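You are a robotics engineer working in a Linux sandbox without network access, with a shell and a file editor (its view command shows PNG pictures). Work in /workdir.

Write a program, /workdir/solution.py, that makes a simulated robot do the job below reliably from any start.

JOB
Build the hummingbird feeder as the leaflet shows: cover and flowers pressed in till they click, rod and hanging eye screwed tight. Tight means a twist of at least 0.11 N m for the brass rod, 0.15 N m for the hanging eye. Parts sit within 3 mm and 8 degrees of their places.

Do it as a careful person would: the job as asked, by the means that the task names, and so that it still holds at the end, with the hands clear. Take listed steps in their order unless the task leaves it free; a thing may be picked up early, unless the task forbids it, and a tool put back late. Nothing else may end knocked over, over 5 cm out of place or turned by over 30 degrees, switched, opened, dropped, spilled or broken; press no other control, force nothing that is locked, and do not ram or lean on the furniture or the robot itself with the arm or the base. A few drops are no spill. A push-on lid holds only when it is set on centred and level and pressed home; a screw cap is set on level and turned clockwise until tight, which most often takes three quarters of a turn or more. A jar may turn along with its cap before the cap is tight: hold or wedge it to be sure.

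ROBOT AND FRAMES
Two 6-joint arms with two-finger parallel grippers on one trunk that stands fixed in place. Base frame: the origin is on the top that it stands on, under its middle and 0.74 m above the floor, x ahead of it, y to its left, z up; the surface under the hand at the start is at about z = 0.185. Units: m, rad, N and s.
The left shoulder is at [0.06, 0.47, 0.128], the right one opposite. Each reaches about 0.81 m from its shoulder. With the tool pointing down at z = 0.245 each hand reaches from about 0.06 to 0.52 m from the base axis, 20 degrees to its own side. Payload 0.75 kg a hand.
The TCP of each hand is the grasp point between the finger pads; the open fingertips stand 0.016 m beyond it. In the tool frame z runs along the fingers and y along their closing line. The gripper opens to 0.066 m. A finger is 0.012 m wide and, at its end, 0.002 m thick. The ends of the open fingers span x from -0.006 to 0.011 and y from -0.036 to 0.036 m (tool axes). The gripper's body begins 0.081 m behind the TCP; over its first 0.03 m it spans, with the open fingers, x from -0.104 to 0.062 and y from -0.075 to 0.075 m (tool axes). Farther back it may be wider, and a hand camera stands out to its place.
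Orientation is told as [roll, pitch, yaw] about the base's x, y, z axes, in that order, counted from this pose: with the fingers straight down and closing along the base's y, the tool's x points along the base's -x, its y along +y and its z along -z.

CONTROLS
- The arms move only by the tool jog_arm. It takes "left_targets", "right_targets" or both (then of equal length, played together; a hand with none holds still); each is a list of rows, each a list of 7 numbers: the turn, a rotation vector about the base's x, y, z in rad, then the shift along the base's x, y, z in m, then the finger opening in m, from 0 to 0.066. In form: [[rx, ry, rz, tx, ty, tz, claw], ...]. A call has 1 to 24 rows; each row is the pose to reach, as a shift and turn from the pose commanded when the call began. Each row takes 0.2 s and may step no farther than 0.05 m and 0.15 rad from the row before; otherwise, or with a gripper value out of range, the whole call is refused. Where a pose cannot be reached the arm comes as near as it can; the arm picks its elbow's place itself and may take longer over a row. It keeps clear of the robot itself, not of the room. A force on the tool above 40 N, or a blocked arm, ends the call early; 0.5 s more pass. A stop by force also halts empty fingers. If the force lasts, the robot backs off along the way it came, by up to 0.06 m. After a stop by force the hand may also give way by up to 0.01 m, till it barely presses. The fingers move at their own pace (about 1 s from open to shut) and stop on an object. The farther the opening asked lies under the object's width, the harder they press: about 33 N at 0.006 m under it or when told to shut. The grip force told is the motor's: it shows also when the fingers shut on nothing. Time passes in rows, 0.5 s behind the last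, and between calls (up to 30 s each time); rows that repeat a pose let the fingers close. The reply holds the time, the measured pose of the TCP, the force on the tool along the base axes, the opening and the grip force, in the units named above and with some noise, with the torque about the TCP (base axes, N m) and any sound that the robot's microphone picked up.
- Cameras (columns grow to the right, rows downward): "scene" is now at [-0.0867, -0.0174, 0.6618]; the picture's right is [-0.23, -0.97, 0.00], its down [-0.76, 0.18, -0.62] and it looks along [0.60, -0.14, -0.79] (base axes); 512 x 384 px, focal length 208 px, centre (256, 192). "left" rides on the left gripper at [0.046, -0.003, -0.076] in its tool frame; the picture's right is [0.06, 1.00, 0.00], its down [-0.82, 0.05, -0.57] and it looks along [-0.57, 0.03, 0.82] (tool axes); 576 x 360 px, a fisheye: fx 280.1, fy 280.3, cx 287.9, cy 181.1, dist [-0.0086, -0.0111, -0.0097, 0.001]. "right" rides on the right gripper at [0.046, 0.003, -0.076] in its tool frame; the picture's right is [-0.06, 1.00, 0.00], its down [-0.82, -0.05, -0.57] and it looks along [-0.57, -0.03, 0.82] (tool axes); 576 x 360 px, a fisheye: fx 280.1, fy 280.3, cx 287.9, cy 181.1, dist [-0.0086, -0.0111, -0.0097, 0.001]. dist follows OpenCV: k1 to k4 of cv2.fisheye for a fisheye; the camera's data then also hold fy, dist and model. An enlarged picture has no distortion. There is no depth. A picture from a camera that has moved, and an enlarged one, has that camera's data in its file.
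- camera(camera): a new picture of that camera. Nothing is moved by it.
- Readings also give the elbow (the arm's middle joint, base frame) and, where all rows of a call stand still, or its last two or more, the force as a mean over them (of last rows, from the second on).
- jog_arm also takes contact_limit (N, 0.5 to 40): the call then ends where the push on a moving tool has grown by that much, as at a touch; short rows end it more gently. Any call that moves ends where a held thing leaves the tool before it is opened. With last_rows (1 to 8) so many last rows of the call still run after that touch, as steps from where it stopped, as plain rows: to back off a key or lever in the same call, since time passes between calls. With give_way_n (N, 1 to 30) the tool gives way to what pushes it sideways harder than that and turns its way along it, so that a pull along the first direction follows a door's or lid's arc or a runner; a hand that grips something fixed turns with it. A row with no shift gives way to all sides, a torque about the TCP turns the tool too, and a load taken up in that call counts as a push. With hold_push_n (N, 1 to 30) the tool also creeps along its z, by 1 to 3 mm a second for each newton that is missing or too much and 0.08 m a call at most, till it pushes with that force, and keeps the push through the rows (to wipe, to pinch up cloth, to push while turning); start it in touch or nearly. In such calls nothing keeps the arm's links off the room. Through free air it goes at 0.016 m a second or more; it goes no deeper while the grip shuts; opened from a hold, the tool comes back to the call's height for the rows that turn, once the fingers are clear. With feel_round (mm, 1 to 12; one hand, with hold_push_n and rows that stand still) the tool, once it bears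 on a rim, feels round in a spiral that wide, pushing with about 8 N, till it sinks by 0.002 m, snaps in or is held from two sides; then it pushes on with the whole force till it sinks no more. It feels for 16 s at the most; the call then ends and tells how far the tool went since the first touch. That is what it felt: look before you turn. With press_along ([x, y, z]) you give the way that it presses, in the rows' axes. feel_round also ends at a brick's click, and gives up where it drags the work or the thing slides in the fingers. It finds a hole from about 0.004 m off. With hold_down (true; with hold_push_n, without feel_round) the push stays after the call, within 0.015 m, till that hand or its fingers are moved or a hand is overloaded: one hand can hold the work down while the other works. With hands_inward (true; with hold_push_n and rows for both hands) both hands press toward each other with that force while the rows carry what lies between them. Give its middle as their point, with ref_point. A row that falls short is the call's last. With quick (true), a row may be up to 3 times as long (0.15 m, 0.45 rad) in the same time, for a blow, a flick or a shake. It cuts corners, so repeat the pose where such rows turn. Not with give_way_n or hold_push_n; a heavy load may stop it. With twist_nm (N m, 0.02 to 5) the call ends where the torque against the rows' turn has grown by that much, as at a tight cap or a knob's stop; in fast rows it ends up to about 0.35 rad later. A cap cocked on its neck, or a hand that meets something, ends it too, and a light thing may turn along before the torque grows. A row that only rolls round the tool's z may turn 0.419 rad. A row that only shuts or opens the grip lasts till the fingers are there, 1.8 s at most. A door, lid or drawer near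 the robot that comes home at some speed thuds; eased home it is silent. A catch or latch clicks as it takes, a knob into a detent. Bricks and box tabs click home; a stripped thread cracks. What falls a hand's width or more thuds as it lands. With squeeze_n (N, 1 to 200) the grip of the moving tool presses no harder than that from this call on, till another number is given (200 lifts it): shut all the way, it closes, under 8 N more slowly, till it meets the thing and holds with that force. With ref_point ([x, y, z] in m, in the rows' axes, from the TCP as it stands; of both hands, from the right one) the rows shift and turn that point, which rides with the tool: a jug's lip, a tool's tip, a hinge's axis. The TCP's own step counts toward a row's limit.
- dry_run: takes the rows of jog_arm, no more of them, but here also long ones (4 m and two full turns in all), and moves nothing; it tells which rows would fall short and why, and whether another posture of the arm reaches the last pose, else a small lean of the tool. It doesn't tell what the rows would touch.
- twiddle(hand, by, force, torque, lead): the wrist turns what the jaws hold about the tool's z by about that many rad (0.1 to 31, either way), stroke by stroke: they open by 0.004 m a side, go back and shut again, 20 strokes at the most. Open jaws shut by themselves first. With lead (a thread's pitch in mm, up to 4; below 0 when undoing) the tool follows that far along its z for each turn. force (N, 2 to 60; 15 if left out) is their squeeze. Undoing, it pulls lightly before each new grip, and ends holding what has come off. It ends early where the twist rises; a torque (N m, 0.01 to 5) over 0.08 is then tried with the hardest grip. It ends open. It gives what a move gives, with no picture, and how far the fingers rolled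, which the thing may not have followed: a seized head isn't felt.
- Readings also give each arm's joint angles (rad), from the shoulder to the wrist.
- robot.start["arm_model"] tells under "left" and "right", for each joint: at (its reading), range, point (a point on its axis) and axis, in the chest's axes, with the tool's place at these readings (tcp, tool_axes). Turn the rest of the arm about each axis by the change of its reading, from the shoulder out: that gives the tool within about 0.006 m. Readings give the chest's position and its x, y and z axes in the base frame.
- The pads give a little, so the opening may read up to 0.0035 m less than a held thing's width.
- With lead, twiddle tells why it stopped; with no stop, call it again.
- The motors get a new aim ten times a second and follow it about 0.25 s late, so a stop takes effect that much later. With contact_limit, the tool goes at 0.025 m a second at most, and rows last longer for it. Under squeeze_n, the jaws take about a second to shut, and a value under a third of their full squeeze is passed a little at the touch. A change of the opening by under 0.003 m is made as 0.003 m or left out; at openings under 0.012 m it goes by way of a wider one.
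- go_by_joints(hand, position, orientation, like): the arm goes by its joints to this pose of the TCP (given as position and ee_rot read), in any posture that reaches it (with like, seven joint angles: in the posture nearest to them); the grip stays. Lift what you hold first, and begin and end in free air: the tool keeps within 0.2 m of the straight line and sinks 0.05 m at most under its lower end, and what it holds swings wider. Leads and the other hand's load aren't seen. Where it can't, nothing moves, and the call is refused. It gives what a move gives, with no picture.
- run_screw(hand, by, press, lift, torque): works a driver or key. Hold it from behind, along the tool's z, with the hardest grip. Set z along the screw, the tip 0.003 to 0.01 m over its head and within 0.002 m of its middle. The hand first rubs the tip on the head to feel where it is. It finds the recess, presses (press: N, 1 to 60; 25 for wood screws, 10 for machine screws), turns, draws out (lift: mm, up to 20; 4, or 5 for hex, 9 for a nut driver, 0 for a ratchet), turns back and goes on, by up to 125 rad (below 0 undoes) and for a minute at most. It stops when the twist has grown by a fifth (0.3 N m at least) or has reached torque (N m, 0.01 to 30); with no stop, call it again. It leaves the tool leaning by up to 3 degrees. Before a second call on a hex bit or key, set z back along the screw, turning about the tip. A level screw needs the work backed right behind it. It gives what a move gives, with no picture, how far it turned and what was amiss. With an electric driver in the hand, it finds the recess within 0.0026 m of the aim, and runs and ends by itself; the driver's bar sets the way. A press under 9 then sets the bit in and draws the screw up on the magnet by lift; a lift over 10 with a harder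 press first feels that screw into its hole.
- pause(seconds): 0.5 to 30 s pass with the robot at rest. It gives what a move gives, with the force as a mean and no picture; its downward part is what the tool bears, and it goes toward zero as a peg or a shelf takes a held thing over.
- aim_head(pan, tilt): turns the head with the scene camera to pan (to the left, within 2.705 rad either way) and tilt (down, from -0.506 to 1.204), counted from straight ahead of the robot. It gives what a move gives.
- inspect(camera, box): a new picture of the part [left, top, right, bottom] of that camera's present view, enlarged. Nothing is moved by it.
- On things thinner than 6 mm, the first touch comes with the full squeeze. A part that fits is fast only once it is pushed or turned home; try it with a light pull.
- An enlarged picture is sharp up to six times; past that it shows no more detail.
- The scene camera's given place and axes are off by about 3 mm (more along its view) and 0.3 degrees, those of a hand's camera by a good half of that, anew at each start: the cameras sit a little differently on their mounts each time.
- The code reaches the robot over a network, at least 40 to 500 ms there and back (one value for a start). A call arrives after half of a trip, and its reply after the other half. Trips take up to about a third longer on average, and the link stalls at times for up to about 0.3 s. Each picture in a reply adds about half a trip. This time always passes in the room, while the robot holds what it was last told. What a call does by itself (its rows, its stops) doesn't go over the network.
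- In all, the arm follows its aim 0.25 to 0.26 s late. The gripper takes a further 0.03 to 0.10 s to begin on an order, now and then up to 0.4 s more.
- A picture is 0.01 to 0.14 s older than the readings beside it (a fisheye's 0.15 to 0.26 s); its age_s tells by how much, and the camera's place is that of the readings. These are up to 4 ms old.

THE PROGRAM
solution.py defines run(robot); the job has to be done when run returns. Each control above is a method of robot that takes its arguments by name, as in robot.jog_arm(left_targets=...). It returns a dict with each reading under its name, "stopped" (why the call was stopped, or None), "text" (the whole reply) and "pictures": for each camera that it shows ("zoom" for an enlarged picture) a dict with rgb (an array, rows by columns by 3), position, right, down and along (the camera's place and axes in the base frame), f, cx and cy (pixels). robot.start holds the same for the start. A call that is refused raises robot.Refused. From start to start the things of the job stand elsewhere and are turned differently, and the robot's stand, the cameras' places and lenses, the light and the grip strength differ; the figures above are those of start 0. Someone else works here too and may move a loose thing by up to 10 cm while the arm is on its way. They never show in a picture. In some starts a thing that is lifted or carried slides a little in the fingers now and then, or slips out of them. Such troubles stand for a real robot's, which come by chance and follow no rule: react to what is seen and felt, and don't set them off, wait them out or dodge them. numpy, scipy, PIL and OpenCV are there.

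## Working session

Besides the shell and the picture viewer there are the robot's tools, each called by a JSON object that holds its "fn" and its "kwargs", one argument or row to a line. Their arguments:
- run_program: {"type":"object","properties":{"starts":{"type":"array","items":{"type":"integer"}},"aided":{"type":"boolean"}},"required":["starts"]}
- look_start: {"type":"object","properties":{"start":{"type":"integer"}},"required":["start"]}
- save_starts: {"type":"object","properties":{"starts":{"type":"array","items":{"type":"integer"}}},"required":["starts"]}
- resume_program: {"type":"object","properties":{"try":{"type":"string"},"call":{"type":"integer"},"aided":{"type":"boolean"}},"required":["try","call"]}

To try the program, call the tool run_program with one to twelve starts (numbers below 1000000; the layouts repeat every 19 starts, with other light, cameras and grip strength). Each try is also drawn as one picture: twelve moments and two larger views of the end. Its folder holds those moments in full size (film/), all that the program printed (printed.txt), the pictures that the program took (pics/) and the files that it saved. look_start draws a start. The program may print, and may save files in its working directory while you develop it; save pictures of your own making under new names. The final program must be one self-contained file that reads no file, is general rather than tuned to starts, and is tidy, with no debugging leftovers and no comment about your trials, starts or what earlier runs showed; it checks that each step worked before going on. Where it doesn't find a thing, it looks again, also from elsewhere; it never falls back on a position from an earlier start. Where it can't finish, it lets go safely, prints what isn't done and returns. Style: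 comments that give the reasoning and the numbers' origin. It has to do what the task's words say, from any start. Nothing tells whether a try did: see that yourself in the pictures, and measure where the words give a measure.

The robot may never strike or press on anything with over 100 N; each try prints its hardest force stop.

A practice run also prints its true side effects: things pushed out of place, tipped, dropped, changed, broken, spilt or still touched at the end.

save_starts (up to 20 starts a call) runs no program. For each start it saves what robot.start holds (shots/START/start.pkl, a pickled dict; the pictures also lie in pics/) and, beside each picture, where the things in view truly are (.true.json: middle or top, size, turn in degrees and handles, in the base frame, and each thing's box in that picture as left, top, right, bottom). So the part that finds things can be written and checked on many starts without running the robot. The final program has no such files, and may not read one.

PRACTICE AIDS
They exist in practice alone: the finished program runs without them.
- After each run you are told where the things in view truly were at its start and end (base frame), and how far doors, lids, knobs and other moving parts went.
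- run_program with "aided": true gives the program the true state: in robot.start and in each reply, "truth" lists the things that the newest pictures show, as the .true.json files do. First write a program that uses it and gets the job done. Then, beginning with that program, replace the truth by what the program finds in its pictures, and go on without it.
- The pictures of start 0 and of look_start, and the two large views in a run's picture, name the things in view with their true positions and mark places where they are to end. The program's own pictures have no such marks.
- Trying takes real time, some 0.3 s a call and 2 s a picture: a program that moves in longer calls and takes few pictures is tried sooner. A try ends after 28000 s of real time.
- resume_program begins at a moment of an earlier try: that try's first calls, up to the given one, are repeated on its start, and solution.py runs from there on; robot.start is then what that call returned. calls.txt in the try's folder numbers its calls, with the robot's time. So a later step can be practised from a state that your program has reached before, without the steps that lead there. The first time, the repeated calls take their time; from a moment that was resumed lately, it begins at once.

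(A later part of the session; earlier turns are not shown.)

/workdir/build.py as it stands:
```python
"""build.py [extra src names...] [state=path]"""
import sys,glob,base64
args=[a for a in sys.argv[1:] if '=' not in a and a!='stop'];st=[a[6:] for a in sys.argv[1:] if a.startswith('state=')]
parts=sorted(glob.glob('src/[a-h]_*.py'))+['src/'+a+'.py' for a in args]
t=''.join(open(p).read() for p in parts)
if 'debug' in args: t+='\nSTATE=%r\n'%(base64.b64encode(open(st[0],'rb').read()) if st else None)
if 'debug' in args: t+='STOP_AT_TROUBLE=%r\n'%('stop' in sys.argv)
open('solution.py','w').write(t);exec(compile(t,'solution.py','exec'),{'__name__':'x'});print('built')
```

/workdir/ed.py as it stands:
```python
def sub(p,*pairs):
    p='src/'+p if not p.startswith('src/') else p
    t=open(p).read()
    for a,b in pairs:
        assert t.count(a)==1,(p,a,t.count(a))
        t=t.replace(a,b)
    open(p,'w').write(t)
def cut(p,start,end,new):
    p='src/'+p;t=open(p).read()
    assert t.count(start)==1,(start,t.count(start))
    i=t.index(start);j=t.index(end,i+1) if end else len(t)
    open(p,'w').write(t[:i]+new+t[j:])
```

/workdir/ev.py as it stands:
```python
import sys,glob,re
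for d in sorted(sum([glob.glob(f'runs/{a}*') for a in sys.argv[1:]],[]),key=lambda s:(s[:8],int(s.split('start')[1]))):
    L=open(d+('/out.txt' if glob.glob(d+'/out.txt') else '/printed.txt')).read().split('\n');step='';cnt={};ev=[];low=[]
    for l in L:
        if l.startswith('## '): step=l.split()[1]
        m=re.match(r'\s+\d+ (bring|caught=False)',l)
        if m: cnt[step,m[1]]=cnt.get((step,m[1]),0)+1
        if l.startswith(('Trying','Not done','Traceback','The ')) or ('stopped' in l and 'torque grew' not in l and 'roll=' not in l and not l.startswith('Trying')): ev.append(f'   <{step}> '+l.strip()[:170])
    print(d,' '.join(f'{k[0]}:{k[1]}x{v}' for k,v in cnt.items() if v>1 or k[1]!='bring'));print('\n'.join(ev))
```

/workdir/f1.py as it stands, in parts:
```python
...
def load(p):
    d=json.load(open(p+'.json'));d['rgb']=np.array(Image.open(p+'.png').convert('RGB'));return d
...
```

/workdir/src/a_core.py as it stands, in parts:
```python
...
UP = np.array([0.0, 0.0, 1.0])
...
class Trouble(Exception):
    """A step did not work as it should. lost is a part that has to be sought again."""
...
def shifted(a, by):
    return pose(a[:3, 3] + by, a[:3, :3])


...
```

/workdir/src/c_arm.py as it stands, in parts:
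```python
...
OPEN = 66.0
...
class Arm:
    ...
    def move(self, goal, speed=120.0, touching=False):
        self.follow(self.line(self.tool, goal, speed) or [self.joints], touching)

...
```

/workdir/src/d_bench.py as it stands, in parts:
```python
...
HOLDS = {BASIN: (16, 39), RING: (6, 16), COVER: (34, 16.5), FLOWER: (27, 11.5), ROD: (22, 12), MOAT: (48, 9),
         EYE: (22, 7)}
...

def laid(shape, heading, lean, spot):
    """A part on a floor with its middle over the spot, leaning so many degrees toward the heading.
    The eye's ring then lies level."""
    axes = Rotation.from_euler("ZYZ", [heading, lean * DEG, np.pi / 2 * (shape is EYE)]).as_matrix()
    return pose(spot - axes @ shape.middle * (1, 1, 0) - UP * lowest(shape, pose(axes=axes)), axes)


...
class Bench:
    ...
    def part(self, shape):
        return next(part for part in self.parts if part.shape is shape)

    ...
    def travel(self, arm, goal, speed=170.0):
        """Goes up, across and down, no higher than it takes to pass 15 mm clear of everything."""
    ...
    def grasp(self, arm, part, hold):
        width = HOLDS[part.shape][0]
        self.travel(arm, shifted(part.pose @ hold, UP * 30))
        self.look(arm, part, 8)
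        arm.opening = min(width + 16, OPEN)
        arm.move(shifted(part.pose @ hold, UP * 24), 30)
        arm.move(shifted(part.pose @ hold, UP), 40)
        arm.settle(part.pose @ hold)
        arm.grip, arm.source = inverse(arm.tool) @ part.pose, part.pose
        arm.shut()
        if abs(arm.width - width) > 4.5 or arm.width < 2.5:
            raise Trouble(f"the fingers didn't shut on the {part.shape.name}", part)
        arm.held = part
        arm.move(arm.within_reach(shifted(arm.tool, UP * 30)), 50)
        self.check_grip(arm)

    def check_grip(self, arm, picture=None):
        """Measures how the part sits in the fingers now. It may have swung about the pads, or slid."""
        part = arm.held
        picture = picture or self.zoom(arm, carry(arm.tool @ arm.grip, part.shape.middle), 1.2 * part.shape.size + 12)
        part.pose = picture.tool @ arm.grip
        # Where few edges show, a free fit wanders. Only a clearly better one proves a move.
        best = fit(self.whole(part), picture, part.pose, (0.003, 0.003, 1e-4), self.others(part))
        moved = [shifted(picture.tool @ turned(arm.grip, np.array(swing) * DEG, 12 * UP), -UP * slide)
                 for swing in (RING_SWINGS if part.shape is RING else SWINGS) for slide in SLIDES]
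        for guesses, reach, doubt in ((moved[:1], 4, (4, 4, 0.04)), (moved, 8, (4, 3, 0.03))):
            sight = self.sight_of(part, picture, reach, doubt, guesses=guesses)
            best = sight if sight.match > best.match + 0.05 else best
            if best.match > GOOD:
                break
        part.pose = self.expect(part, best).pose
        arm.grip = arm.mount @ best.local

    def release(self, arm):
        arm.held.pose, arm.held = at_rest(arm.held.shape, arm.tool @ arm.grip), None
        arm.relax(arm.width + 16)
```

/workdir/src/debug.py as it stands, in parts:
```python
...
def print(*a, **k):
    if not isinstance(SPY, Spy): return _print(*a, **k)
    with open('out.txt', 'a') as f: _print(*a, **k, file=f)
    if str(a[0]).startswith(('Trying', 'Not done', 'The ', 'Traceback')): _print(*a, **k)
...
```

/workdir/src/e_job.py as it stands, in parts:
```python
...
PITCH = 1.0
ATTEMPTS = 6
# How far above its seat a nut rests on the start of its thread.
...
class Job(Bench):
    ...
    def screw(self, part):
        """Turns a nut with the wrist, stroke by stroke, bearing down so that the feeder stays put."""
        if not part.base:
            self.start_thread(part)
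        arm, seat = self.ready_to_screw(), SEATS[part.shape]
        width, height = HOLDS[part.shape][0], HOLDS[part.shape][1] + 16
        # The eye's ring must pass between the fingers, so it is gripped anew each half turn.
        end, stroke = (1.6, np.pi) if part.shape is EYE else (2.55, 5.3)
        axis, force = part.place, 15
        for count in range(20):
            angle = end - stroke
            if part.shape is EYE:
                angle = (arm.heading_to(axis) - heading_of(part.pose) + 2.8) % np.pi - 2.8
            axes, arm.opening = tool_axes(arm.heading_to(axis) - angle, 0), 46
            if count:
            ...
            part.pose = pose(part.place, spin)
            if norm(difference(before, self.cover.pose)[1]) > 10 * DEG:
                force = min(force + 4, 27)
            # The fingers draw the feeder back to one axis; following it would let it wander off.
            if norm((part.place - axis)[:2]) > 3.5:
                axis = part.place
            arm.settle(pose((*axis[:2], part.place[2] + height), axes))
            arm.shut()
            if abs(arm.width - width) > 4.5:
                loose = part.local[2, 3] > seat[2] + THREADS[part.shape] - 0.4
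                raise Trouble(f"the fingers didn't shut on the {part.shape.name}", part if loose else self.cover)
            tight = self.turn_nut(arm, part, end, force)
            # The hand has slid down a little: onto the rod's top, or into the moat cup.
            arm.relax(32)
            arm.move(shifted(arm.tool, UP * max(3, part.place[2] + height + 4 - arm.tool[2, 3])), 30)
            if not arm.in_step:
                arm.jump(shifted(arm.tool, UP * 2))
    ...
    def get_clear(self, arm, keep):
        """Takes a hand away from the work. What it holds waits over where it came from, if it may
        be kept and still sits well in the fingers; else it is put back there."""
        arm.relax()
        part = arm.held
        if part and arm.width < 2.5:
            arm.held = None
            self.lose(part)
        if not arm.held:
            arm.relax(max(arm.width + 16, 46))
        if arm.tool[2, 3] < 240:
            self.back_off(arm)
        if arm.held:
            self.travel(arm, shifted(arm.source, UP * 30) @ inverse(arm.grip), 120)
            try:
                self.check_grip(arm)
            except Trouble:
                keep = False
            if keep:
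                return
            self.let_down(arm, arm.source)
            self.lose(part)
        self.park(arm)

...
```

View /workdir/tmp/a.png

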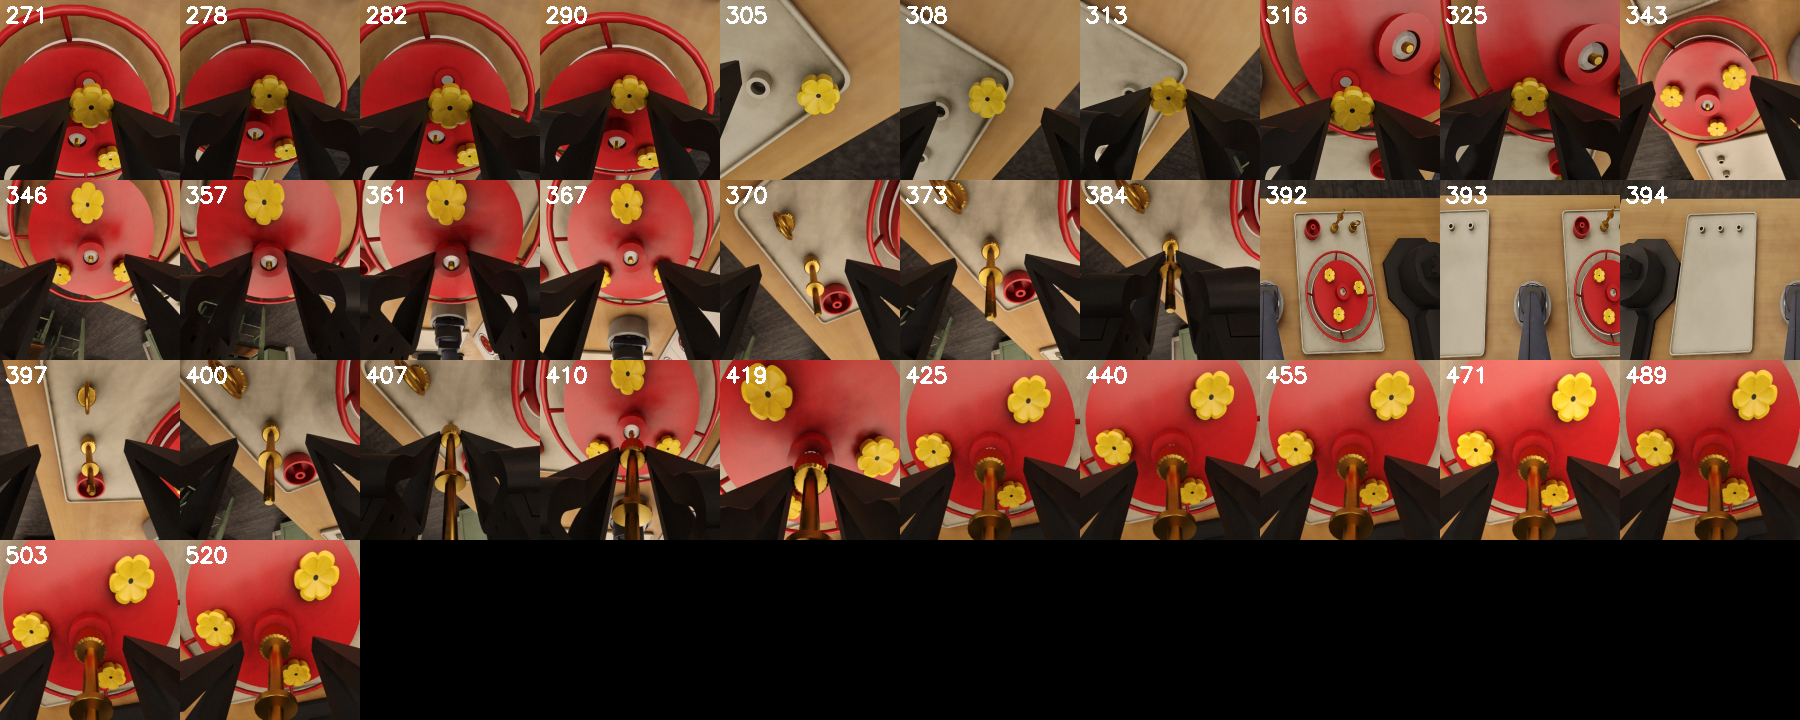

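```bash
cd /workdir && python3 - <<'E'
import glob,re,collections
W=collections.defaultdict(list)
for f in sorted(glob.glob('runs/04[0-7]*/out.txt')):
    step=None
    for l in open(f):
        if l.startswith('## '): step=l.split()[1]
        m=re.match(r'\s+\d+ (grasp|bring|insert)\S* .* w ([\d.]+)',l)
        if m: W[{'5':'4','6':'4'}.get(step,step),m[1]].append(float(m[2]))
for k in sorted(W,key=lambda k:(int(k[0]),k[1])):
    c=collections.Counter(round(v) for v in W[k]);print(k,sorted(c.items()))
E
```

```text
('2', 'bring') [(4, 5), (5, 4), (6, 5)]
('2', 'grasp') [(4, 4), (5, 5), (6, 5), (15, 11)]
('2', 'insert') [(4, 5), (5, 5), (6, 4)]
('3', 'bring') [(32, 9), (33, 10)]
('3', 'grasp') [(32, 8), (33, 6)]
('3', 'insert') [(32, 8), (33, 6)]
('4', 'bring') [(26, 6), (27, 35), (28, 3)]
('4', 'grasp') [(26, 6), (27, 33), (28, 3), (32, 5)]
('4', 'insert') [(26, 6), (27, 33), (28, 3)]
('7', 'bring') [(20, 8), (21, 6)]
('7', 'grasp') [(20, 6), (21, 11), (32, 18)]
('9', 'bring') [(45, 1), (46, 9), (47, 6)]
('9', 'grasp') [(45, 1), (46, 9), (47, 5)]
('9', 'insert') [(45, 1), (46, 9), (47, 4)]
('10', 'bring') [(20, 8), (21, 11)]
('10', 'grasp') [(21, 16)]
```

```bash
cd /workdir && python3 - <<'E'
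from ed import *
sub('src/d_bench.py',
 ('''def laid(shape, heading''','''def shut_on(arm, part):
    """Whether the fingers stand as on the part's hold. The pads give by up to 3.5 mm."""
    width = HOLDS[part.shape][0]
    return abs(arm.width - width) < min(4.5, 0.6 * width)


def laid(shape, heading'''),
 ('''        width = HOLDS[part.shape][0]
        self.travel(arm, shifted(part.pose @ hold, UP * 30))''','''        self.travel(arm, shifted(part.pose @ hold, UP * 30))'''),
 ('arm.opening = min(width + 16, OPEN)\n        arm.move(shifted(part.pose @ hold, UP * 24)','arm.opening = min(HOLDS[part.shape][0] + 16, OPEN)\n        arm.move(shifted(part.pose @ hold, UP * 24)'),
 ('if abs(arm.width - width) > 4.5 or arm.width < 2.5:','if not shut_on(arm, part):'),
 ('''        arm.grip = arm.mount @ best.local
''','''        arm.grip = arm.mount @ best.local
        # Where a nut slips away, the fingers catch the ring or the shaft above it, which then swings.
        if not shut_on(arm, part):
            raise Trouble(f"the {part.shape.name} has slid off its hold")
'''))
sub('src/e_job.py',
 ('ATTEMPTS = 6','ATTEMPTS = 8'),
 ('''        width, height = HOLDS[part.shape][0], HOLDS[part.shape][1] + 16
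''','''        height = HOLDS[part.shape][1] + 16
'''),
 ('if abs(arm.width - width) > 4.5:','if not shut_on(arm, part):'),
 ('''        if part and arm.width < 2.5:
''','''        # Empty fingers read 0, and on the eye's 4.3 mm wire they read at least 0.8.
        if part and arm.width < 0.7:
'''))
E
python3 - <<'E'
import pickle,glob,collections
c=collections.Counter()
for f in glob.glob('/workdir/runs/04[67]*/log.pkl'):
    for e in pickle.load(open(f,'rb')):
        if e[1]=='jog_arm':
            for s in ('left','right'):
                w=1000*e[3][s+'_gripper_width']
                if w<3.5: c[round(w,1)]+=1
print(sorted(c.items()))
E
grep -n "ATTEMPTS\|self.attempt" src/[a-e]_*.py; python3 build.py debug full
```

```text
[(0.0, 673)]
src/d_bench.py:127:        self.middle, self.near_edge, self.attempt = None, -1e3, 0
src/d_bench.py:353:        sides = np.roll((0, 0.5, -0.5, 1.0, -1.0), -self.attempt)
src/e_job.py:17:ATTEMPTS = 8
src/e_job.py:43:            for self.attempt in range(ATTEMPTS):
src/e_job.py:70:            if min(self.view(arm, part).match, self.look(arm, part, 5).match) < GOOD and self.attempt < 2:
src/e_job.py:201:        arm.aim(arm.grip[:3, 3] - aside * (1 + self.attempt % 2), carry(target.pose, seat + meets), 0.35)
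src/e_job.py:308:        if not arm.held and (len(loose) == 3 or self.attempt):
src/e_job.py:459:            self.get_clear(arm, keep=self.attempt < 3 and not self.missing)
built
```

{"fn": "run_program", "kwargs": {
  "starts": [114,137,133,141,142,144,145,146,147,148,151,156],
  "aided": true
}}

```text
start 114: the program ran to its end; ended at 1039 s after 668 calls; force stops 0; side effects: none; picture: runs/051_start114/film.png
truly, at the start (base frame, m): nectar basin middle [0.46, -0.089, 0.033], turned -67.0 degrees; perch ring middle [0.421, -0.327, 0.02], turned 91.0 degrees; ant moat cup middle [0.585, -0.264, 0.018], turned 91.0 degrees; feeder cover middle [0.431, 0.142, 0.02], turned 90.0 degrees; flower port middle [0.591, 0.084, 0.019], turned 90.0 degrees; flower port middle [0.591, 0.144, 0.019], turned 90.0 degrees; flower port middle [0.624, 0.245, 0.017], turned -80.0 degrees; brass rod middle [0.589, -0.336, 0.057], turned 91.0 degrees; hanging eye middle [0.59, -0.396, 0.029], turned 91.0 degrees; feeder leaflet middle [0.18, -0.06, 0.133], turned 90.0 degrees; flower tray middle [0.471, 0.143, 0.009], turned 90.0 degrees; perch tray middle [0.471, -0.326, 0.007], turned 91.0 degrees
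truly, at the end (base frame, m): nectar basin middle [0.425, -0.327, 0.038], turned -106.0 degrees; perch ring middle [0.424, -0.327, 0.026], turned 93.0 degrees; ant moat cup middle [0.424, -0.327, 0.146], turned 101.0 degrees; feeder cover middle [0.425, -0.327, 0.048], turned 49.0 degrees; flower port middle [0.461, -0.358, 0.049], turned 90.0 degrees; flower port middle [0.434, -0.28, 0.049], turned 48.0 degrees; flower port middle [0.379, -0.343, 0.049], turned -151.0 degrees; brass rod middle [0.425, -0.327, 0.115], turned 101.0 degrees; hanging eye middle [0.425, -0.327, 0.183], turned 17.0 degrees; perch tray middle [0.471, -0.326, 0.007], turned 91.0 degrees; flower tray middle [0.471, 0.143, 0.009], turned 90.0 degrees; feeder leaflet middle [0.18, -0.06, 0.133], turned 90.0 degrees
Trying to press on the cover: the left arm was stopped: stopped in row 6 (left hand): the held thing left the tool; the commanded pose is now the measured one.
The feeder is built.

start 137: the program ran to its end; ended at 1098 s after 628 calls; force stops 0; side effects: none; picture: runs/051_start137/film.png
truly, at the start (base frame, m): nectar basin middle [0.172, 0.009, 0.033], turned -4.0 degrees; perch ring middle [0.018, -0.215, 0.02], turned 91.0 degrees; ant moat cup middle [0.182, -0.151, 0.018], turned 91.0 degrees; feeder cover middle [0.027, 0.245, 0.02], turned 91.0 degrees; flower port middle [0.188, 0.188, 0.019], turned 91.0 degrees; flower port middle [0.187, 0.248, 0.019], turned 91.0 degrees; flower port middle [0.214, 0.341, 0.017], turned 87.0 degrees; brass rod middle [0.187, -0.223, 0.057], turned 91.0 degrees; hanging eye middle [0.188, -0.283, 0.029], turned 91.0 degrees; flower tray middle [0.067, 0.245, 0.009], turned 91.0 degrees; perch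 tray middle [0.068, -0.213, 0.007], turned 91.0 degrees
truly, at the end (base frame, m): nectar basin middle [0.02, -0.214, 0.038], turned 59.0 degrees; perch ring middle [0.02, -0.215, 0.026], turned 122.0 degrees; ant moat cup middle [0.02, -0.214, 0.146], turned 112.0 degrees; feeder cover middle [0.02, -0.214, 0.048], turned 131.0 degrees; flower port middle [0.056, -0.183, 0.049], turned 143.0 degrees; flower port middle [-0.025, -0.199, 0.049], turned 133.0 degrees; flower port middle [0.029, -0.261, 0.049], turned 122.0 degrees; brass rod middle [0.02, -0.214, 0.115], turned 135.0 degrees; hanging eye middle [0.02, -0.214, 0.183], turned 92.0 degrees; flower tray middle [0.067, 0.246, 0.009], turned 91.0 degrees; perch tray middle [0.068, -0.213, 0.007], turned 91.0 degrees
The feeder is built.

start 133: the program ran to its end; ended at 1196 s after 614 calls; force stops 0; side effects: none; picture: runs/051_start133/film.png
truly, at the start (base frame, m): nectar basin middle [0.46, -0.089, 0.033], turned -67.0 degrees; perch ring middle [0.421, -0.327, 0.02], turned 91.0 degrees; ant moat cup middle [0.585, -0.264, 0.018], turned 91.0 degrees; feeder cover middle [0.431, 0.142, 0.02], turned 90.0 degrees; flower port middle [0.591, 0.084, 0.019], turned 90.0 degrees; flower port middle [0.591, 0.144, 0.019], turned 90.0 degrees; flower port middle [0.624, 0.245, 0.017], turned -80.0 degrees; brass rod middle [0.589, -0.336, 0.057], turned 91.0 degrees; hanging eye middle [0.59, -0.396, 0.029], turned 91.0 degrees; breakfast plate middle [0.255, -0.83, 0.196], turned 180.0 degrees; berry bowl middle [0.295, -1.035, 0.208], turned 180.0 degrees
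truly, at the end (base frame, m): nectar basin middle [0.415, -0.34, 0.038], turned -108.0 degrees; perch ring middle [0.414, -0.34, 0.026], turned 92.0 degrees; ant moat cup middle [0.415, -0.34, 0.146], turned 90.0 degrees; feeder cover middle [0.415, -0.34, 0.048], turned 49.0 degrees; flower port middle [0.451, -0.371, 0.049], turned 89.0 degrees; flower port middle [0.424, -0.293, 0.049], turned 59.0 degrees; flower port middle [0.37, -0.356, 0.049], turned -151.0 degrees; brass rod middle [0.415, -0.34, 0.115], turned 100.0 degrees; hanging eye middle [0.415, -0.34, 0.183], turned 18.0 degrees; perch tray middle [0.47, -0.327, 0.007], turned 91.0 degrees; flower tray middle [0.471, 0.143, 0.009], turned 90.0 degrees; feeder leaflet middle [0.18, -0.06, 0.133], turned 90.0 degrees
The feeder is built.

start 141: the program ran to its end; ended at 1051 s after 597 calls; force stops 0; side effects: none; picture: runs/051_start141/film.png
truly, at the start (base frame, m): nectar basin middle [0.498, -0.035, 0.033], turned -171.0 degrees; perch ring middle [0.42, -0.27, 0.02], turned 91.0 degrees; ant moat cup middle [0.583, -0.206, 0.018], turned 91.0 degrees; feeder cover middle [0.435, 0.245, 0.02], turned 90.0 degrees; flower port middle [0.595, 0.185, 0.019], turned 90.0 degrees; flower port middle [0.595, 0.245, 0.019], turned 90.0 degrees; flower port middle [0.524, 0.387, 0.012], turned -161.0 degrees; brass rod middle [0.588, -0.278, 0.057], turned 91.0 degrees; hanging eye middle [0.589, -0.338, 0.029], turned 91.0 degrees; feeder leaflet middle [0.179, -0.003, 0.133], turned 88.0 degrees; flower tray middle [0.475, 0.245, 0.009], turned 90.0 degrees; perch tray middle [0.47, -0.269, 0.007], turned 91.0 degrees
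truly, at the end (base frame, m): nectar basin middle [0.416, -0.27, 0.038], turned 167.0 degrees; perch ring middle [0.415, -0.27, 0.026], turned 86.0 degrees; ant moat cup middle [0.416, -0.27, 0.146], turned 91.0 degrees; feeder cover middle [0.416, -0.27, 0.048], turned 57.0 degrees; flower port middle [0.456, -0.296, 0.049], turned 29.0 degrees; flower port middle [0.418, -0.222, 0.049], turned 17.0 degrees; flower port middle [0.373, -0.292, 0.049], turned 97.0 degrees; brass rod middle [0.416, -0.27, 0.115], turned 98.0 degrees; hanging eye middle [0.416, -0.27, 0.183], turned 27.0 degrees; perch tray middle [0.469, -0.269, 0.007], turned 91.0 degrees; breakfast plate middle [0.255, -0.78, 0.196], turned 180.0 degrees; flower tray middle [0.475, 0.245, 0.009], turned 90.0 degrees
The feeder is built.

start 142: the program ran to its end; ended at 952 s after 560 calls; force stops 0; side effects: none; picture: runs/051_start142/film.png
truly, at the start (base frame, m): nectar basin middle [0.564, 0.014, 0.033], turned -180.0 degrees; perch ring middle [0.41, -0.254, 0.02], turned 89.0 degrees; ant moat cup middle [0.576, -0.197, 0.018], turned 89.0 degrees; feeder cover middle [0.432, 0.267, 0.02], turned 93.0 degrees; flower port middle [0.595, 0.216, 0.019], turned 93.0 degrees; flower port middle [0.592, 0.276, 0.019], turned 93.0 degrees; brass rod middle [0.578, -0.269, 0.057], turned 89.0 degrees; hanging eye middle [0.577, -0.329, 0.029], turned 89.0 degrees; flower tray middle [0.472, 0.269, 0.009], turned 93.0 degrees; feeder leaflet middle [0.179, 0.052, 0.133], turned 90.0 degrees; perch tray middle [0.46, -0.255, 0.007], turned 89.0 degrees
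truly, at the end (base frame, m): nectar basin middle [0.405, -0.253, 0.038], turned 126.0 degrees; perch ring middle [0.404, -0.252, 0.026], turned 52.0 degrees; ant moat cup middle [0.405, -0.252, 0.146], turned 87.0 degrees; feeder cover middle [0.405, -0.253, 0.048], turned 57.0 degrees; flower port middle [0.445, -0.279, 0.049], turned 18.0 degrees; flower port middle [0.407, -0.205, 0.049], turned -3.0 degrees; flower port middle [0.362, -0.274, 0.049], turned 157.0 degrees; brass rod middle [0.405, -0.253, 0.115], turned 107.0 degrees; hanging eye middle [0.405, -0.253, 0.183], turned 11.0 degrees; breakfast plate middle [0.255, -0.73, 0.196], turned 180.0 degrees; perch tray middle [0.459, -0.255, 0.007], turned 89.0 degrees; flower tray middle [0.472, 0.269, 0.009], turned 93.0 degrees
Trying to put on the perch ring: the perch ring isn't where it should be.
The feeder is built.

start 144: the program ran to its end; ended at 1085 s after 675 calls; force stops 1, the hardest at 42 N; side effects: none; picture: runs/051_start144/film.png
truly, at the start (base frame, m): nectar basin middle [0.572, -0.097, 0.033], turned -11.0 degrees; perch ring middle [0.421, -0.345, 0.02], turned 92.0 degrees; ant moat cup middle [0.584, -0.28, 0.018], turned 92.0 degrees; feeder cover middle [0.422, 0.202, 0.02], turned 88.0 degrees; flower port middle [0.58, 0.137, 0.019], turned 88.0 degrees; flower port middle [0.582, 0.197, 0.019], turned 88.0 degrees; flower port middle [0.577, 0.289, 0.017], turned -145.0 degrees; brass rod middle [0.589, -0.352, 0.057], turned 92.0 degrees; hanging eye middle [0.591, -0.412, 0.029], turned 92.0 degrees; feeder leaflet middle [0.178, 0.032, 0.133], turned 90.0 degrees; flower tray middle [0.462, 0.201, 0.009], turned 88.0 degrees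; perch tray middle [0.471, -0.344, 0.007], turned 92.0 degrees
truly, at the end (base frame, m): nectar basin middle [0.42, -0.346, 0.038], turned -29.0 degrees; perch ring middle [0.42, -0.347, 0.026], turned 105.0 degrees; ant moat cup middle [0.42, -0.346, 0.146], turned 99.0 degrees; feeder cover middle [0.42, -0.346, 0.048], turned 49.0 degrees; flower port middle [0.456, -0.378, 0.049], turned 79.0 degrees; flower port middle [0.43, -0.299, 0.049], turned -12.0 degrees; flower port middle [0.375, -0.361, 0.049], turned 102.0 degrees; brass rod middle [0.42, -0.346, 0.115], turned 100.0 degrees; hanging eye middle [0.42, -0.346, 0.183], turned 4.0 degrees; perch tray middle [0.471, -0.344, 0.007], turned 92.0 degrees; flower tray middle [0.462, 0.201, 0.009], turned 88.0 degrees
Trying to put on the perch ring: the basin isn't where it should be.
Trying to press in a flower: the flower didn't click.
The feeder is built.

start 145: the program ran to its end; ended at 904 s after 558 calls; force stops 0; side effects: none; picture: runs/051_start145/film.png
truly, at the start (base frame, m): nectar basin middle [0.468, 0.004, 0.033], turned 79.0 degrees; perch ring middle [0.414, -0.249, 0.02], turned 89.0 degrees; ant moat cup middle [0.58, -0.191, 0.018], turned 89.0 degrees; feeder cover middle [0.434, 0.258, 0.02], turned 89.0 degrees; flower port middle [0.592, 0.194, 0.019], turned 89.0 degrees; flower port middle [0.593, 0.254, 0.019], turned 89.0 degrees; flower port middle [0.538, 0.352, 0.017], turned -88.0 degrees; brass rod middle [0.582, -0.263, 0.057], turned 89.0 degrees; hanging eye middle [0.581, -0.323, 0.029], turned 89.0 degrees; feeder leaflet middle [0.182, -0.035, 0.133], turned 90.0 degrees; perch tray middle [0.464, -0.25, 0.007], turned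 89.0 degrees; flower tray middle [0.474, 0.257, 0.009], turned 89.0 degrees
truly, at the end (base frame, m): nectar basin middle [0.408, -0.253, 0.038], turned 29.0 degrees; perch ring middle [0.407, -0.253, 0.026], turned 50.0 degrees; ant moat cup middle [0.408, -0.253, 0.146], turned 87.0 degrees; feeder cover middle [0.408, -0.253, 0.048], turned 59.0 degrees; flower port middle [0.449, -0.278, 0.049], turned 29.0 degrees; flower port middle [0.409, -0.205, 0.049], turned -11.0 degrees; flower port middle [0.365, -0.276, 0.049], turned 147.0 degrees; brass rod middle [0.408, -0.253, 0.115], turned 109.0 degrees; hanging eye middle [0.408, -0.253, 0.183], turned 21.0 degrees; breakfast plate middle [0.255, -0.78, 0.196], turned 180.0 degrees; perch tray middle [0.463, -0.25, 0.007], turned 89.0 degrees; flower tray middle [0.473, 0.258, 0.009], turned 89.0 degrees
The feeder is built.

start 146: the program ran to its end; ended at 958 s after 539 calls; force stops 0; side effects: none; picture: runs/051_start146/film.png
truly, at the start (base frame, m): nectar basin middle [0.474, -0.035, 0.033], turned 106.0 degrees; perch ring middle [0.444, -0.293, 0.02], turned 92.0 degrees; ant moat cup middle [0.607, -0.229, 0.018], turned 92.0 degrees; feeder cover middle [0.431, 0.253, 0.02], turned 88.0 degrees; flower port middle [0.589, 0.188, 0.019], turned 88.0 degrees; flower port middle [0.591, 0.248, 0.019], turned 88.0 degrees; flower port middle [0.539, 0.339, 0.017], turned 107.0 degrees; brass rod middle [0.612, -0.3, 0.057], turned 92.0 degrees; hanging eye middle [0.614, -0.36, 0.029], turned 92.0 degrees; breakfast plate middle [0.255, -0.78, 0.196], turned 180.0 degrees; feeder leaflet middle [0.2, -0.105, 0.133], turned 89.0 degrees; blender middle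 [0.01, -0.8, 0.26], turned 90.0 degrees; flower tray middle [0.471, 0.251, 0.009], turned 88.0 degrees; berry bowl middle [0.295, -0.985, 0.208], turned 180.0 degrees
truly, at the end (base frame, m): nectar basin middle [0.439, -0.29, 0.038], turned 64.0 degrees; perch ring middle [0.439, -0.289, 0.026], turned 63.0 degrees; ant moat cup middle [0.439, -0.29, 0.146], turned 89.0 degrees; feeder cover middle [0.439, -0.29, 0.048], turned 48.0 degrees; flower port middle [0.475, -0.322, 0.049], turned -43.0 degrees; flower port middle [0.45, -0.243, 0.049], turned -12.0 degrees; flower port middle [0.394, -0.304, 0.049], turned 17.0 degrees; brass rod middle [0.439, -0.29, 0.115], turned 98.0 degrees; hanging eye middle [0.439, -0.29, 0.183], turned 13.0 degrees; breakfast plate middle [0.255, -0.78, 0.196], turned 180.0 degrees; perch tray middle [0.493, -0.292, 0.007], turned 91.0 degrees; flower tray middle [0.47, 0.251, 0.009], turned 88.0 degrees; feeder leaflet middle [0.2, -0.105, 0.133], turned 89.0 degrees
The feeder is built.

start 147: the program ran to its end; ended at 1097 s after 667 calls; force stops 0; side effects: none; picture: runs/051_start147/film.png
truly, at the start (base frame, m): nectar basin middle [0.518, -0.029, 0.033], turned -31.0 degrees; perch ring middle [0.435, -0.292, 0.02], turned 93.0 degrees; ant moat cup middle [0.596, -0.223, 0.018], turned 93.0 degrees; feeder cover middle [0.42, 0.258, 0.02], turned 90.0 degrees; flower port middle [0.58, 0.198, 0.019], turned 90.0 degrees; flower port middle [0.58, 0.258, 0.019], turned 90.0 degrees; flower port middle [0.523, 0.33, 0.017], turned -87.0 degrees; brass rod middle [0.604, -0.294, 0.057], turned 93.0 degrees; breakfast plate middle [0.255, -0.78, 0.196], turned 180.0 degrees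; feeder leaflet middle [0.178, 0.063, 0.133], turned 88.0 degrees; blender speed dial middle [0.102, -0.8, 0.27], turned to 0.0 degrees (shut 0.0, open 120.0); berry bowl middle [0.295, -0.985, 0.208], turned 180.0 degrees; flower tray middle [0.46, 0.258, 0.009], turned 90.0 degrees; blender middle [0.01, -0.8, 0.26], turned 90.0 degrees
truly, at the end (base frame, m): nectar basin middle [0.464, -0.304, 0.038], turned -101.0 degrees; perch ring middle [0.465, -0.303, 0.026], turned 27.0 degrees; ant moat cup middle [0.464, -0.303, 0.146], turned 54.0 degrees; feeder cover middle [0.464, -0.304, 0.048], turned 19.0 degrees; flower port middle [0.48, -0.349, 0.049], turned -21.0 degrees; flower port middle [0.495, -0.267, 0.049], turned -49.0 degrees; flower port middle [0.417, -0.295, 0.049], turned -122.0 degrees; brass rod middle [0.464, -0.304, 0.115], turned 65.0 degrees; hanging eye middle [0.464, -0.304, 0.183], turned -42.0 degrees; perch tray middle [0.486, -0.29, 0.007], turned 93.0 degrees; breakfast plate middle [0.255, -0.78, 0.196], turned 180.0 degrees; flower tray middle [0.46, 0.258, 0.009], turned 90.0 degrees
truly, parts that move: blender speed dial turns from 0 (shut) to 120 (open) degrees: 0 at the start, 0 to 0 on the way, 0 at the end
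Trying to screw the eye tight: the cover isn't where it should be.
Trying to screw the eye tight: the right arm was stopped: stopped in row 6 (right hand): the held thing left the tool; the commanded pose is now the measured one.
The feeder is built.

start 148: the program ran to its end; ended at 1069 s after 621 calls; force stops 0; side effects: none; picture: runs/051_start148/film.png
truly, at the start (base frame, m): nectar basin middle [0.518, -0.047, 0.033], turned -76.0 degrees; perch ring middle [0.425, -0.317, 0.02], turned 99.0 degrees; ant moat cup middle [0.579, -0.232, 0.018], turned 99.0 degrees; feeder cover middle [0.433, 0.203, 0.02], turned 93.0 degrees; flower port middle [0.596, 0.151, 0.019], turned 93.0 degrees; flower port middle [0.593, 0.211, 0.019], turned 93.0 degrees; flower port middle [0.624, 0.39, 0.012], turned -9.0 degrees; brass rod middle [0.593, -0.302, 0.057], turned 99.0 degrees; hanging eye middle [0.602, -0.362, 0.029], turned 99.0 degrees; breakfast plate middle [0.255, -0.78, 0.196], turned 180.0 degrees; berry bowl middle [0.295, -0.985, 0.208], turned 180.0 degrees
truly, at the end (base frame, m): nectar basin middle [0.426, -0.319, 0.038], turned -107.0 degrees; perch ring middle [0.426, -0.32, 0.026], turned 83.0 degrees; ant moat cup middle [0.426, -0.319, 0.146], turned 89.0 degrees; feeder cover middle [0.426, -0.319, 0.048], turned 49.0 degrees; flower port middle [0.462, -0.35, 0.049], turned 79.0 degrees; flower port middle [0.435, -0.272, 0.049], turned -12.0 degrees; flower port middle [0.38, -0.334, 0.049], turned -152.0 degrees; brass rod middle [0.426, -0.319, 0.115], turned 102.0 degrees; hanging eye middle [0.426, -0.319, 0.183], turned 12.0 degrees; perch tray middle [0.475, -0.31, 0.007], turned 99.0 degrees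; breakfast plate middle [0.255, -0.78, 0.196], turned 180.0 degrees; flower tray middle [0.473, 0.205, 0.009], turned 93.0 degrees
The feeder is built.

start 151: the program ran to its end; ended at 984 s after 599 calls; force stops 0; side effects: none; picture: runs/051_start151/film.png
truly, at the start (base frame, m): nectar basin middle [0.476, 0.061, 0.033], turned 12.0 degrees; perch ring middle [0.418, -0.22, 0.02], turned 86.0 degrees; ant moat cup middle [0.587, -0.172, 0.018], turned 86.0 degrees; feeder cover middle [0.425, 0.292, 0.02], turned 92.0 degrees; flower port middle [0.587, 0.237, 0.019], turned 92.0 degrees; flower port middle [0.585, 0.297, 0.019], turned 92.0 degrees; flower port middle [0.545, 0.374, 0.017], turned 158.0 degrees; brass rod middle [0.585, -0.244, 0.057], turned 86.0 degrees; hanging eye middle [0.58, -0.304, 0.029], turned 86.0 degrees; feeder leaflet middle [0.18, -0.031, 0.133], turned 90.0 degrees; flower tray middle [0.465, 0.294, 0.009], turned 92.0 degrees; perch tray middle [0.468, -0.224, 0.007], turned 86.0 degrees
truly, at the end (base frame, m): nectar basin middle [0.415, -0.223, 0.038], turned -31.0 degrees; perch ring middle [0.416, -0.223, 0.026], turned 50.0 degrees; ant moat cup middle [0.415, -0.223, 0.146], turned 94.0 degrees; feeder cover middle [0.415, -0.223, 0.048], turned 67.0 degrees; flower port middle [0.459, -0.242, 0.049], turned 28.0 degrees; flower port middle [0.409, -0.175, 0.049], turned 9.0 degrees; flower port middle [0.377, -0.252, 0.049], turned 48.0 degrees; brass rod middle [0.415, -0.223, 0.115], turned 80.0 degrees; hanging eye middle [0.415, -0.223, 0.183], turned 23.0 degrees; breakfast plate middle [0.255, -0.73, 0.196], turned 180.0 degrees; flower tray middle [0.465, 0.294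, 0.009], turned 92.0 degrees; perch tray middle [0.468, -0.223, 0.007], turned 86.0 degrees
Trying to put on the perch ring: the basin isn't where it should be.
The feeder is built.

start 156: the program ran to its end; ended at 946 s after 571 calls; force stops 0; side effects: none; picture: runs/051_start156/film.png
truly, at the start (base frame, m): nectar basin middle [0.172, 0.009, 0.033], turned -4.0 degrees; perch ring middle [0.018, -0.215, 0.02], turned 91.0 degrees; ant moat cup middle [0.182, -0.151, 0.018], turned 91.0 degrees; feeder cover middle [0.027, 0.245, 0.02], turned 91.0 degrees; flower port middle [0.188, 0.188, 0.019], turned 91.0 degrees; flower port middle [0.187, 0.248, 0.019], turned 91.0 degrees; flower port middle [0.214, 0.341, 0.017], turned 87.0 degrees; brass rod middle [0.187, -0.223, 0.057], turned 91.0 degrees; hanging eye middle [0.188, -0.283, 0.029], turned 91.0 degrees; flower tray middle [0.067, 0.245, 0.009], turned 91.0 degrees; perch tray middle [0.068, -0.213, 0.007], turned 91.0 degrees
truly, at the end (base frame, m): nectar basin middle [0.024, -0.217, 0.038], turned 55.0 degrees; perch ring middle [0.023, -0.217, 0.026], turned 125.0 degrees; ant moat cup middle [0.024, -0.217, 0.146], turned 110.0 degrees; feeder cover middle [0.024, -0.217, 0.048], turned 130.0 degrees; flower port middle [0.06, -0.186, 0.049], turned 139.0 degrees; flower port middle [-0.021, -0.201, 0.049], turned 132.0 degrees; flower port middle [0.032, -0.264, 0.049], turned 121.0 degrees; brass rod middle [0.024, -0.217, 0.115], turned 127.0 degrees; hanging eye middle [0.024, -0.217, 0.183], turned 84.0 degrees; flower tray middle [0.066, 0.246, 0.009], turned 91.0 degrees; perch tray middle [0.069, -0.214, 0.007], turned 91.0 degrees
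The feeder is built.
```

```bash
cd /workdir; python3 ev.py 051 | grep -v "is built"; n=$(grep -n "didn't click" runs/051_start144/out.txt | cut -d: -f1); sed -n "$((n-16)),$((n+22))p" runs/051_start144/out.txt | cut -c1-175
```

```text
runs/051_start114 9:bringx2
   <3> [93] jog_arm stopped in row 6 (left hand): the held thing left the tool; the commanded pose i
   <3> Trying to press on the cover: the left arm was stopped: stopped in row 6 (left hand): the held thing left the tool; the commanded pose is now the measured one.
runs/051_start133 4:bringx2
runs/051_start137 3:bringx5 4:bringx2 5:bringx2 10:bringx2 10:caught=Falsex1
runs/051_start141 5:bringx2
runs/051_start142 6:bringx2
   <2> Trying to put on the perch ring: the perch ring isn't where it should be.
runs/051_start144 5:bringx2
   <2> Trying to put on the perch ring: the basin isn't where it should be.
   <5> [231] jog_arm stopped in row 3 (left hand): the force on the tool passed its limit at 42 N (th
   <5> Trying to press in a flower: the flower didn't click.
runs/051_start145 
runs/051_start146 
runs/051_start147 
   <11> Trying to screw the eye tight: the cover isn't where it should be.
   <11> [634] jog_arm stopped in row 6 (right hand): the held thing left the tool; the commanded pose
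   <11> Trying to screw the eye tight: the right arm was stopped: stopped in row 6 (right hand): the held thing left the tool; the commanded pose is now the measured one.
runs/051_start148 
runs/051_start151 10:bringx3 10:caught=Falsex2
   <2> Trying to put on the perch ring: the basin isn't where it should be.
runs/051_start156 6:bringx2
## 5 press in a flower call 187 t 280.8
 [190] sight_of flower by left m0.84 s1.00 at [577.7 197.4  11.2] moved [-5.2 -0.7  1.1] [-0.2  0.2  1.6]
 [193] sight_of flower by left m0.90 s1.00 at [576.8 195.7  10. ] moved [-0.9 -1.7 -1.3] [0.1 0.  0.2]
   196 aim l tilt15 [574.7 195.6  39.5] [14.4 -0.8] F [-12.   6.  -3.] Tz -0.04 roll -0.579 w 42.9 | 423 205 6 y32.0 t0
 [199] sight_of flower by left m0.87 s0.85 at [578.8 196.2  38.2] moved [ 0.5  0.8 -0.6] [-0.1 -0.3 -0.1]
   199 grasp l tilt15 [576.2 195.2  68.4] [14.4 -0.5] F [ 4. -1. -9.] Tz -0.03 roll -0.567 w 27.4
 [202] sight_of flower by left m0.79 s0.85 at [385.  233.8  67.8] moved [-0.5  0.5  0.5] [0.3 0.3 0.2]
 [202] sight_of flower by left m0.79 s0.85 at [385.  233.8  67.8] moved [-0.5  0.4  0.5] [0.3 0.3 0.2]
 [202] sight_of cover by left m0.78 s0.40 at [421.2 202.8  37.2] moved [0.9 0.4 1.7] [ 0.  -0.  -0.1]
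   207 aim l tilt17 [383.6 234.1  98.6] [ 11.  -12.1] F [ 3. -3. -2.] Tz 0.0 roll 0.297 w 27.4 | 423 205 6 y32.0 t0
   208 bring l tilt14 [382.  235.4  78. ] [  8.7 -10.4] F [-6.  5.  1.] Tz -0.01 roll 0.293 w 27.4 | 423 205 6 y32.0 t0
 [211] sight_of flower by left m0.86 s0.85 at [383.4 235.1  45. ] moved [-0.2 -0.   0.6] [-1.  -0.5  0.1]
   211 insert l tilt13 [381.5 235.9  74.7] [  8.3 -10.2] F [-2.  1.  5.] Tz -0.01 roll 0.296 w 27.4 | 423 205 6 y32.0 t0
   216 aim l tilt14 [386.2 232.1  97.9] [  8.9 -10.6] F [ 3. -3. -1.] Tz -0.05 roll 0.279 w 0.0 | 423 205 6 y32.0 t0
   [231] jog_arm stopped in row 3 (left hand): the force on the tool passed its limit at 42 N (th 
   231 press l tilt11 [383.9 234.2  78.3] [ 6.9 -9. ] F [-0.  1.  1.] Tz -0.05 roll 0.274 w 0.0 | 422 205 6 y33.0 t0
Trying to press in a flower: the flower didn't click.
!! recover None call 232
## 5 press in a flower call 239 t 349.1
 [242] sight_of cover by left m0.84 s0.86 at [419.1 202.4  37. ] moved [-2.1 -0.4 -0.1] [0.1 0.  0.3]
 [245] sight_of flower by left m0.92 s1.00 at [381.2 232.4  43.7] moved [-2.2 -2.7 -1.3] [-0.   0.1  6.2]
 [248] sight_of flower by left m0.88 s1.00 at [382.9 233.7  42.7] moved [ 1.7  1.2 -1. ] [0.  0.1 0.1]
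   254 aim l tilt1 [384.3 232.4  71.8] [0.3 0.5] F [ 5. -4. -2.] Tz 0.03 roll 0.094 w 42.9 | 422 205 6 y33.0 t0
   255 aim l tilt1 [384.3 232.4  71.6] [0.3 0.5] F [ 3. -2.  3.] Tz 0.0 roll 0.094 w 42.9 | 422 205 6 y33.0 t0
 [258] sight_of flower by left m0.83 s0.86 at [384.  235.   70.8] moved [ 1.5  0.  -0.6] [-0.1  0.2  0.3]
   258 grasp l tilt1 [383.8 233.6 100.3] [0.5 0.7] F [ 1.  0. -9.] Tz 0.01 roll 0.094 w 27.4
 [260] sight_of flower by left m0.83 s0.86 at [384.  232.4  69.4] moved [-0.1  0.   0.2] [-0.1 -0.   0.1]
 [260] sight_of cover by left m0.81 s0.40 at [420.2 203.1  36.6] moved [ 1.1  0.7 -0.4] [ 0.1 -0.  -0.2]
   265 aim l tilt3 [383.8 231.5  99.6] [ 3.1 -1.3] F [ 7. -6. -0.] Tz 0.04 roll 0.042 w 27.4 | 422 205 6 y32.0 t0
   266 bring l tilt1 [382.8 232.5  76.6] [0.7 0.6] F [-2.  4.  3.] Tz 0.0 roll 0.040 w 27.4 | 422 205 6 y32.0 t0
 [268] sight_of flower by left m0.84 s0.86 at [382.3 234.8  43.2] moved [0.1 0.1 0.1] [ 0.1 -0.4  0.1]
   268 insert l tilt1 [382.2 233.2  72.6] [0.2 0.9] F [-4.  5.  3.] Tz -0.03 roll 0.042 w 27.4 | 422 206 6 y33.0 t0
   276 aim l tilt1 [384.8 232.1  96.2] [0.5 1.4] F [-4.  4. -5.] Tz 0.01 roll 0.037 w 0.0 | 422 206 6 y33.0 t0
   [284] jog_arm  ['heard: snap']
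   284 press l tilt3 [383.4 232.3  75.6] [-1.5  2.8] F [ 7. -5. 24.] Tz 0.04 roll 0.037 w 0.0 | 422 206 4 y33.0 t0
== 5 at call 286
## 6 press in a flower call 286 t 405.6
 [289] sight_of flower by left m0.78 s1.00 at [572.4 284.8   7.4] moved [-2.4 -4.  -3.2] [ 0.2 -0.1  1.2]
 [292] sight_of flower by left m0.89 s1.00 at [573.  287.8   8.6] moved [0.6 3.  1.2] [-0.1  0.1 -0.3]
```

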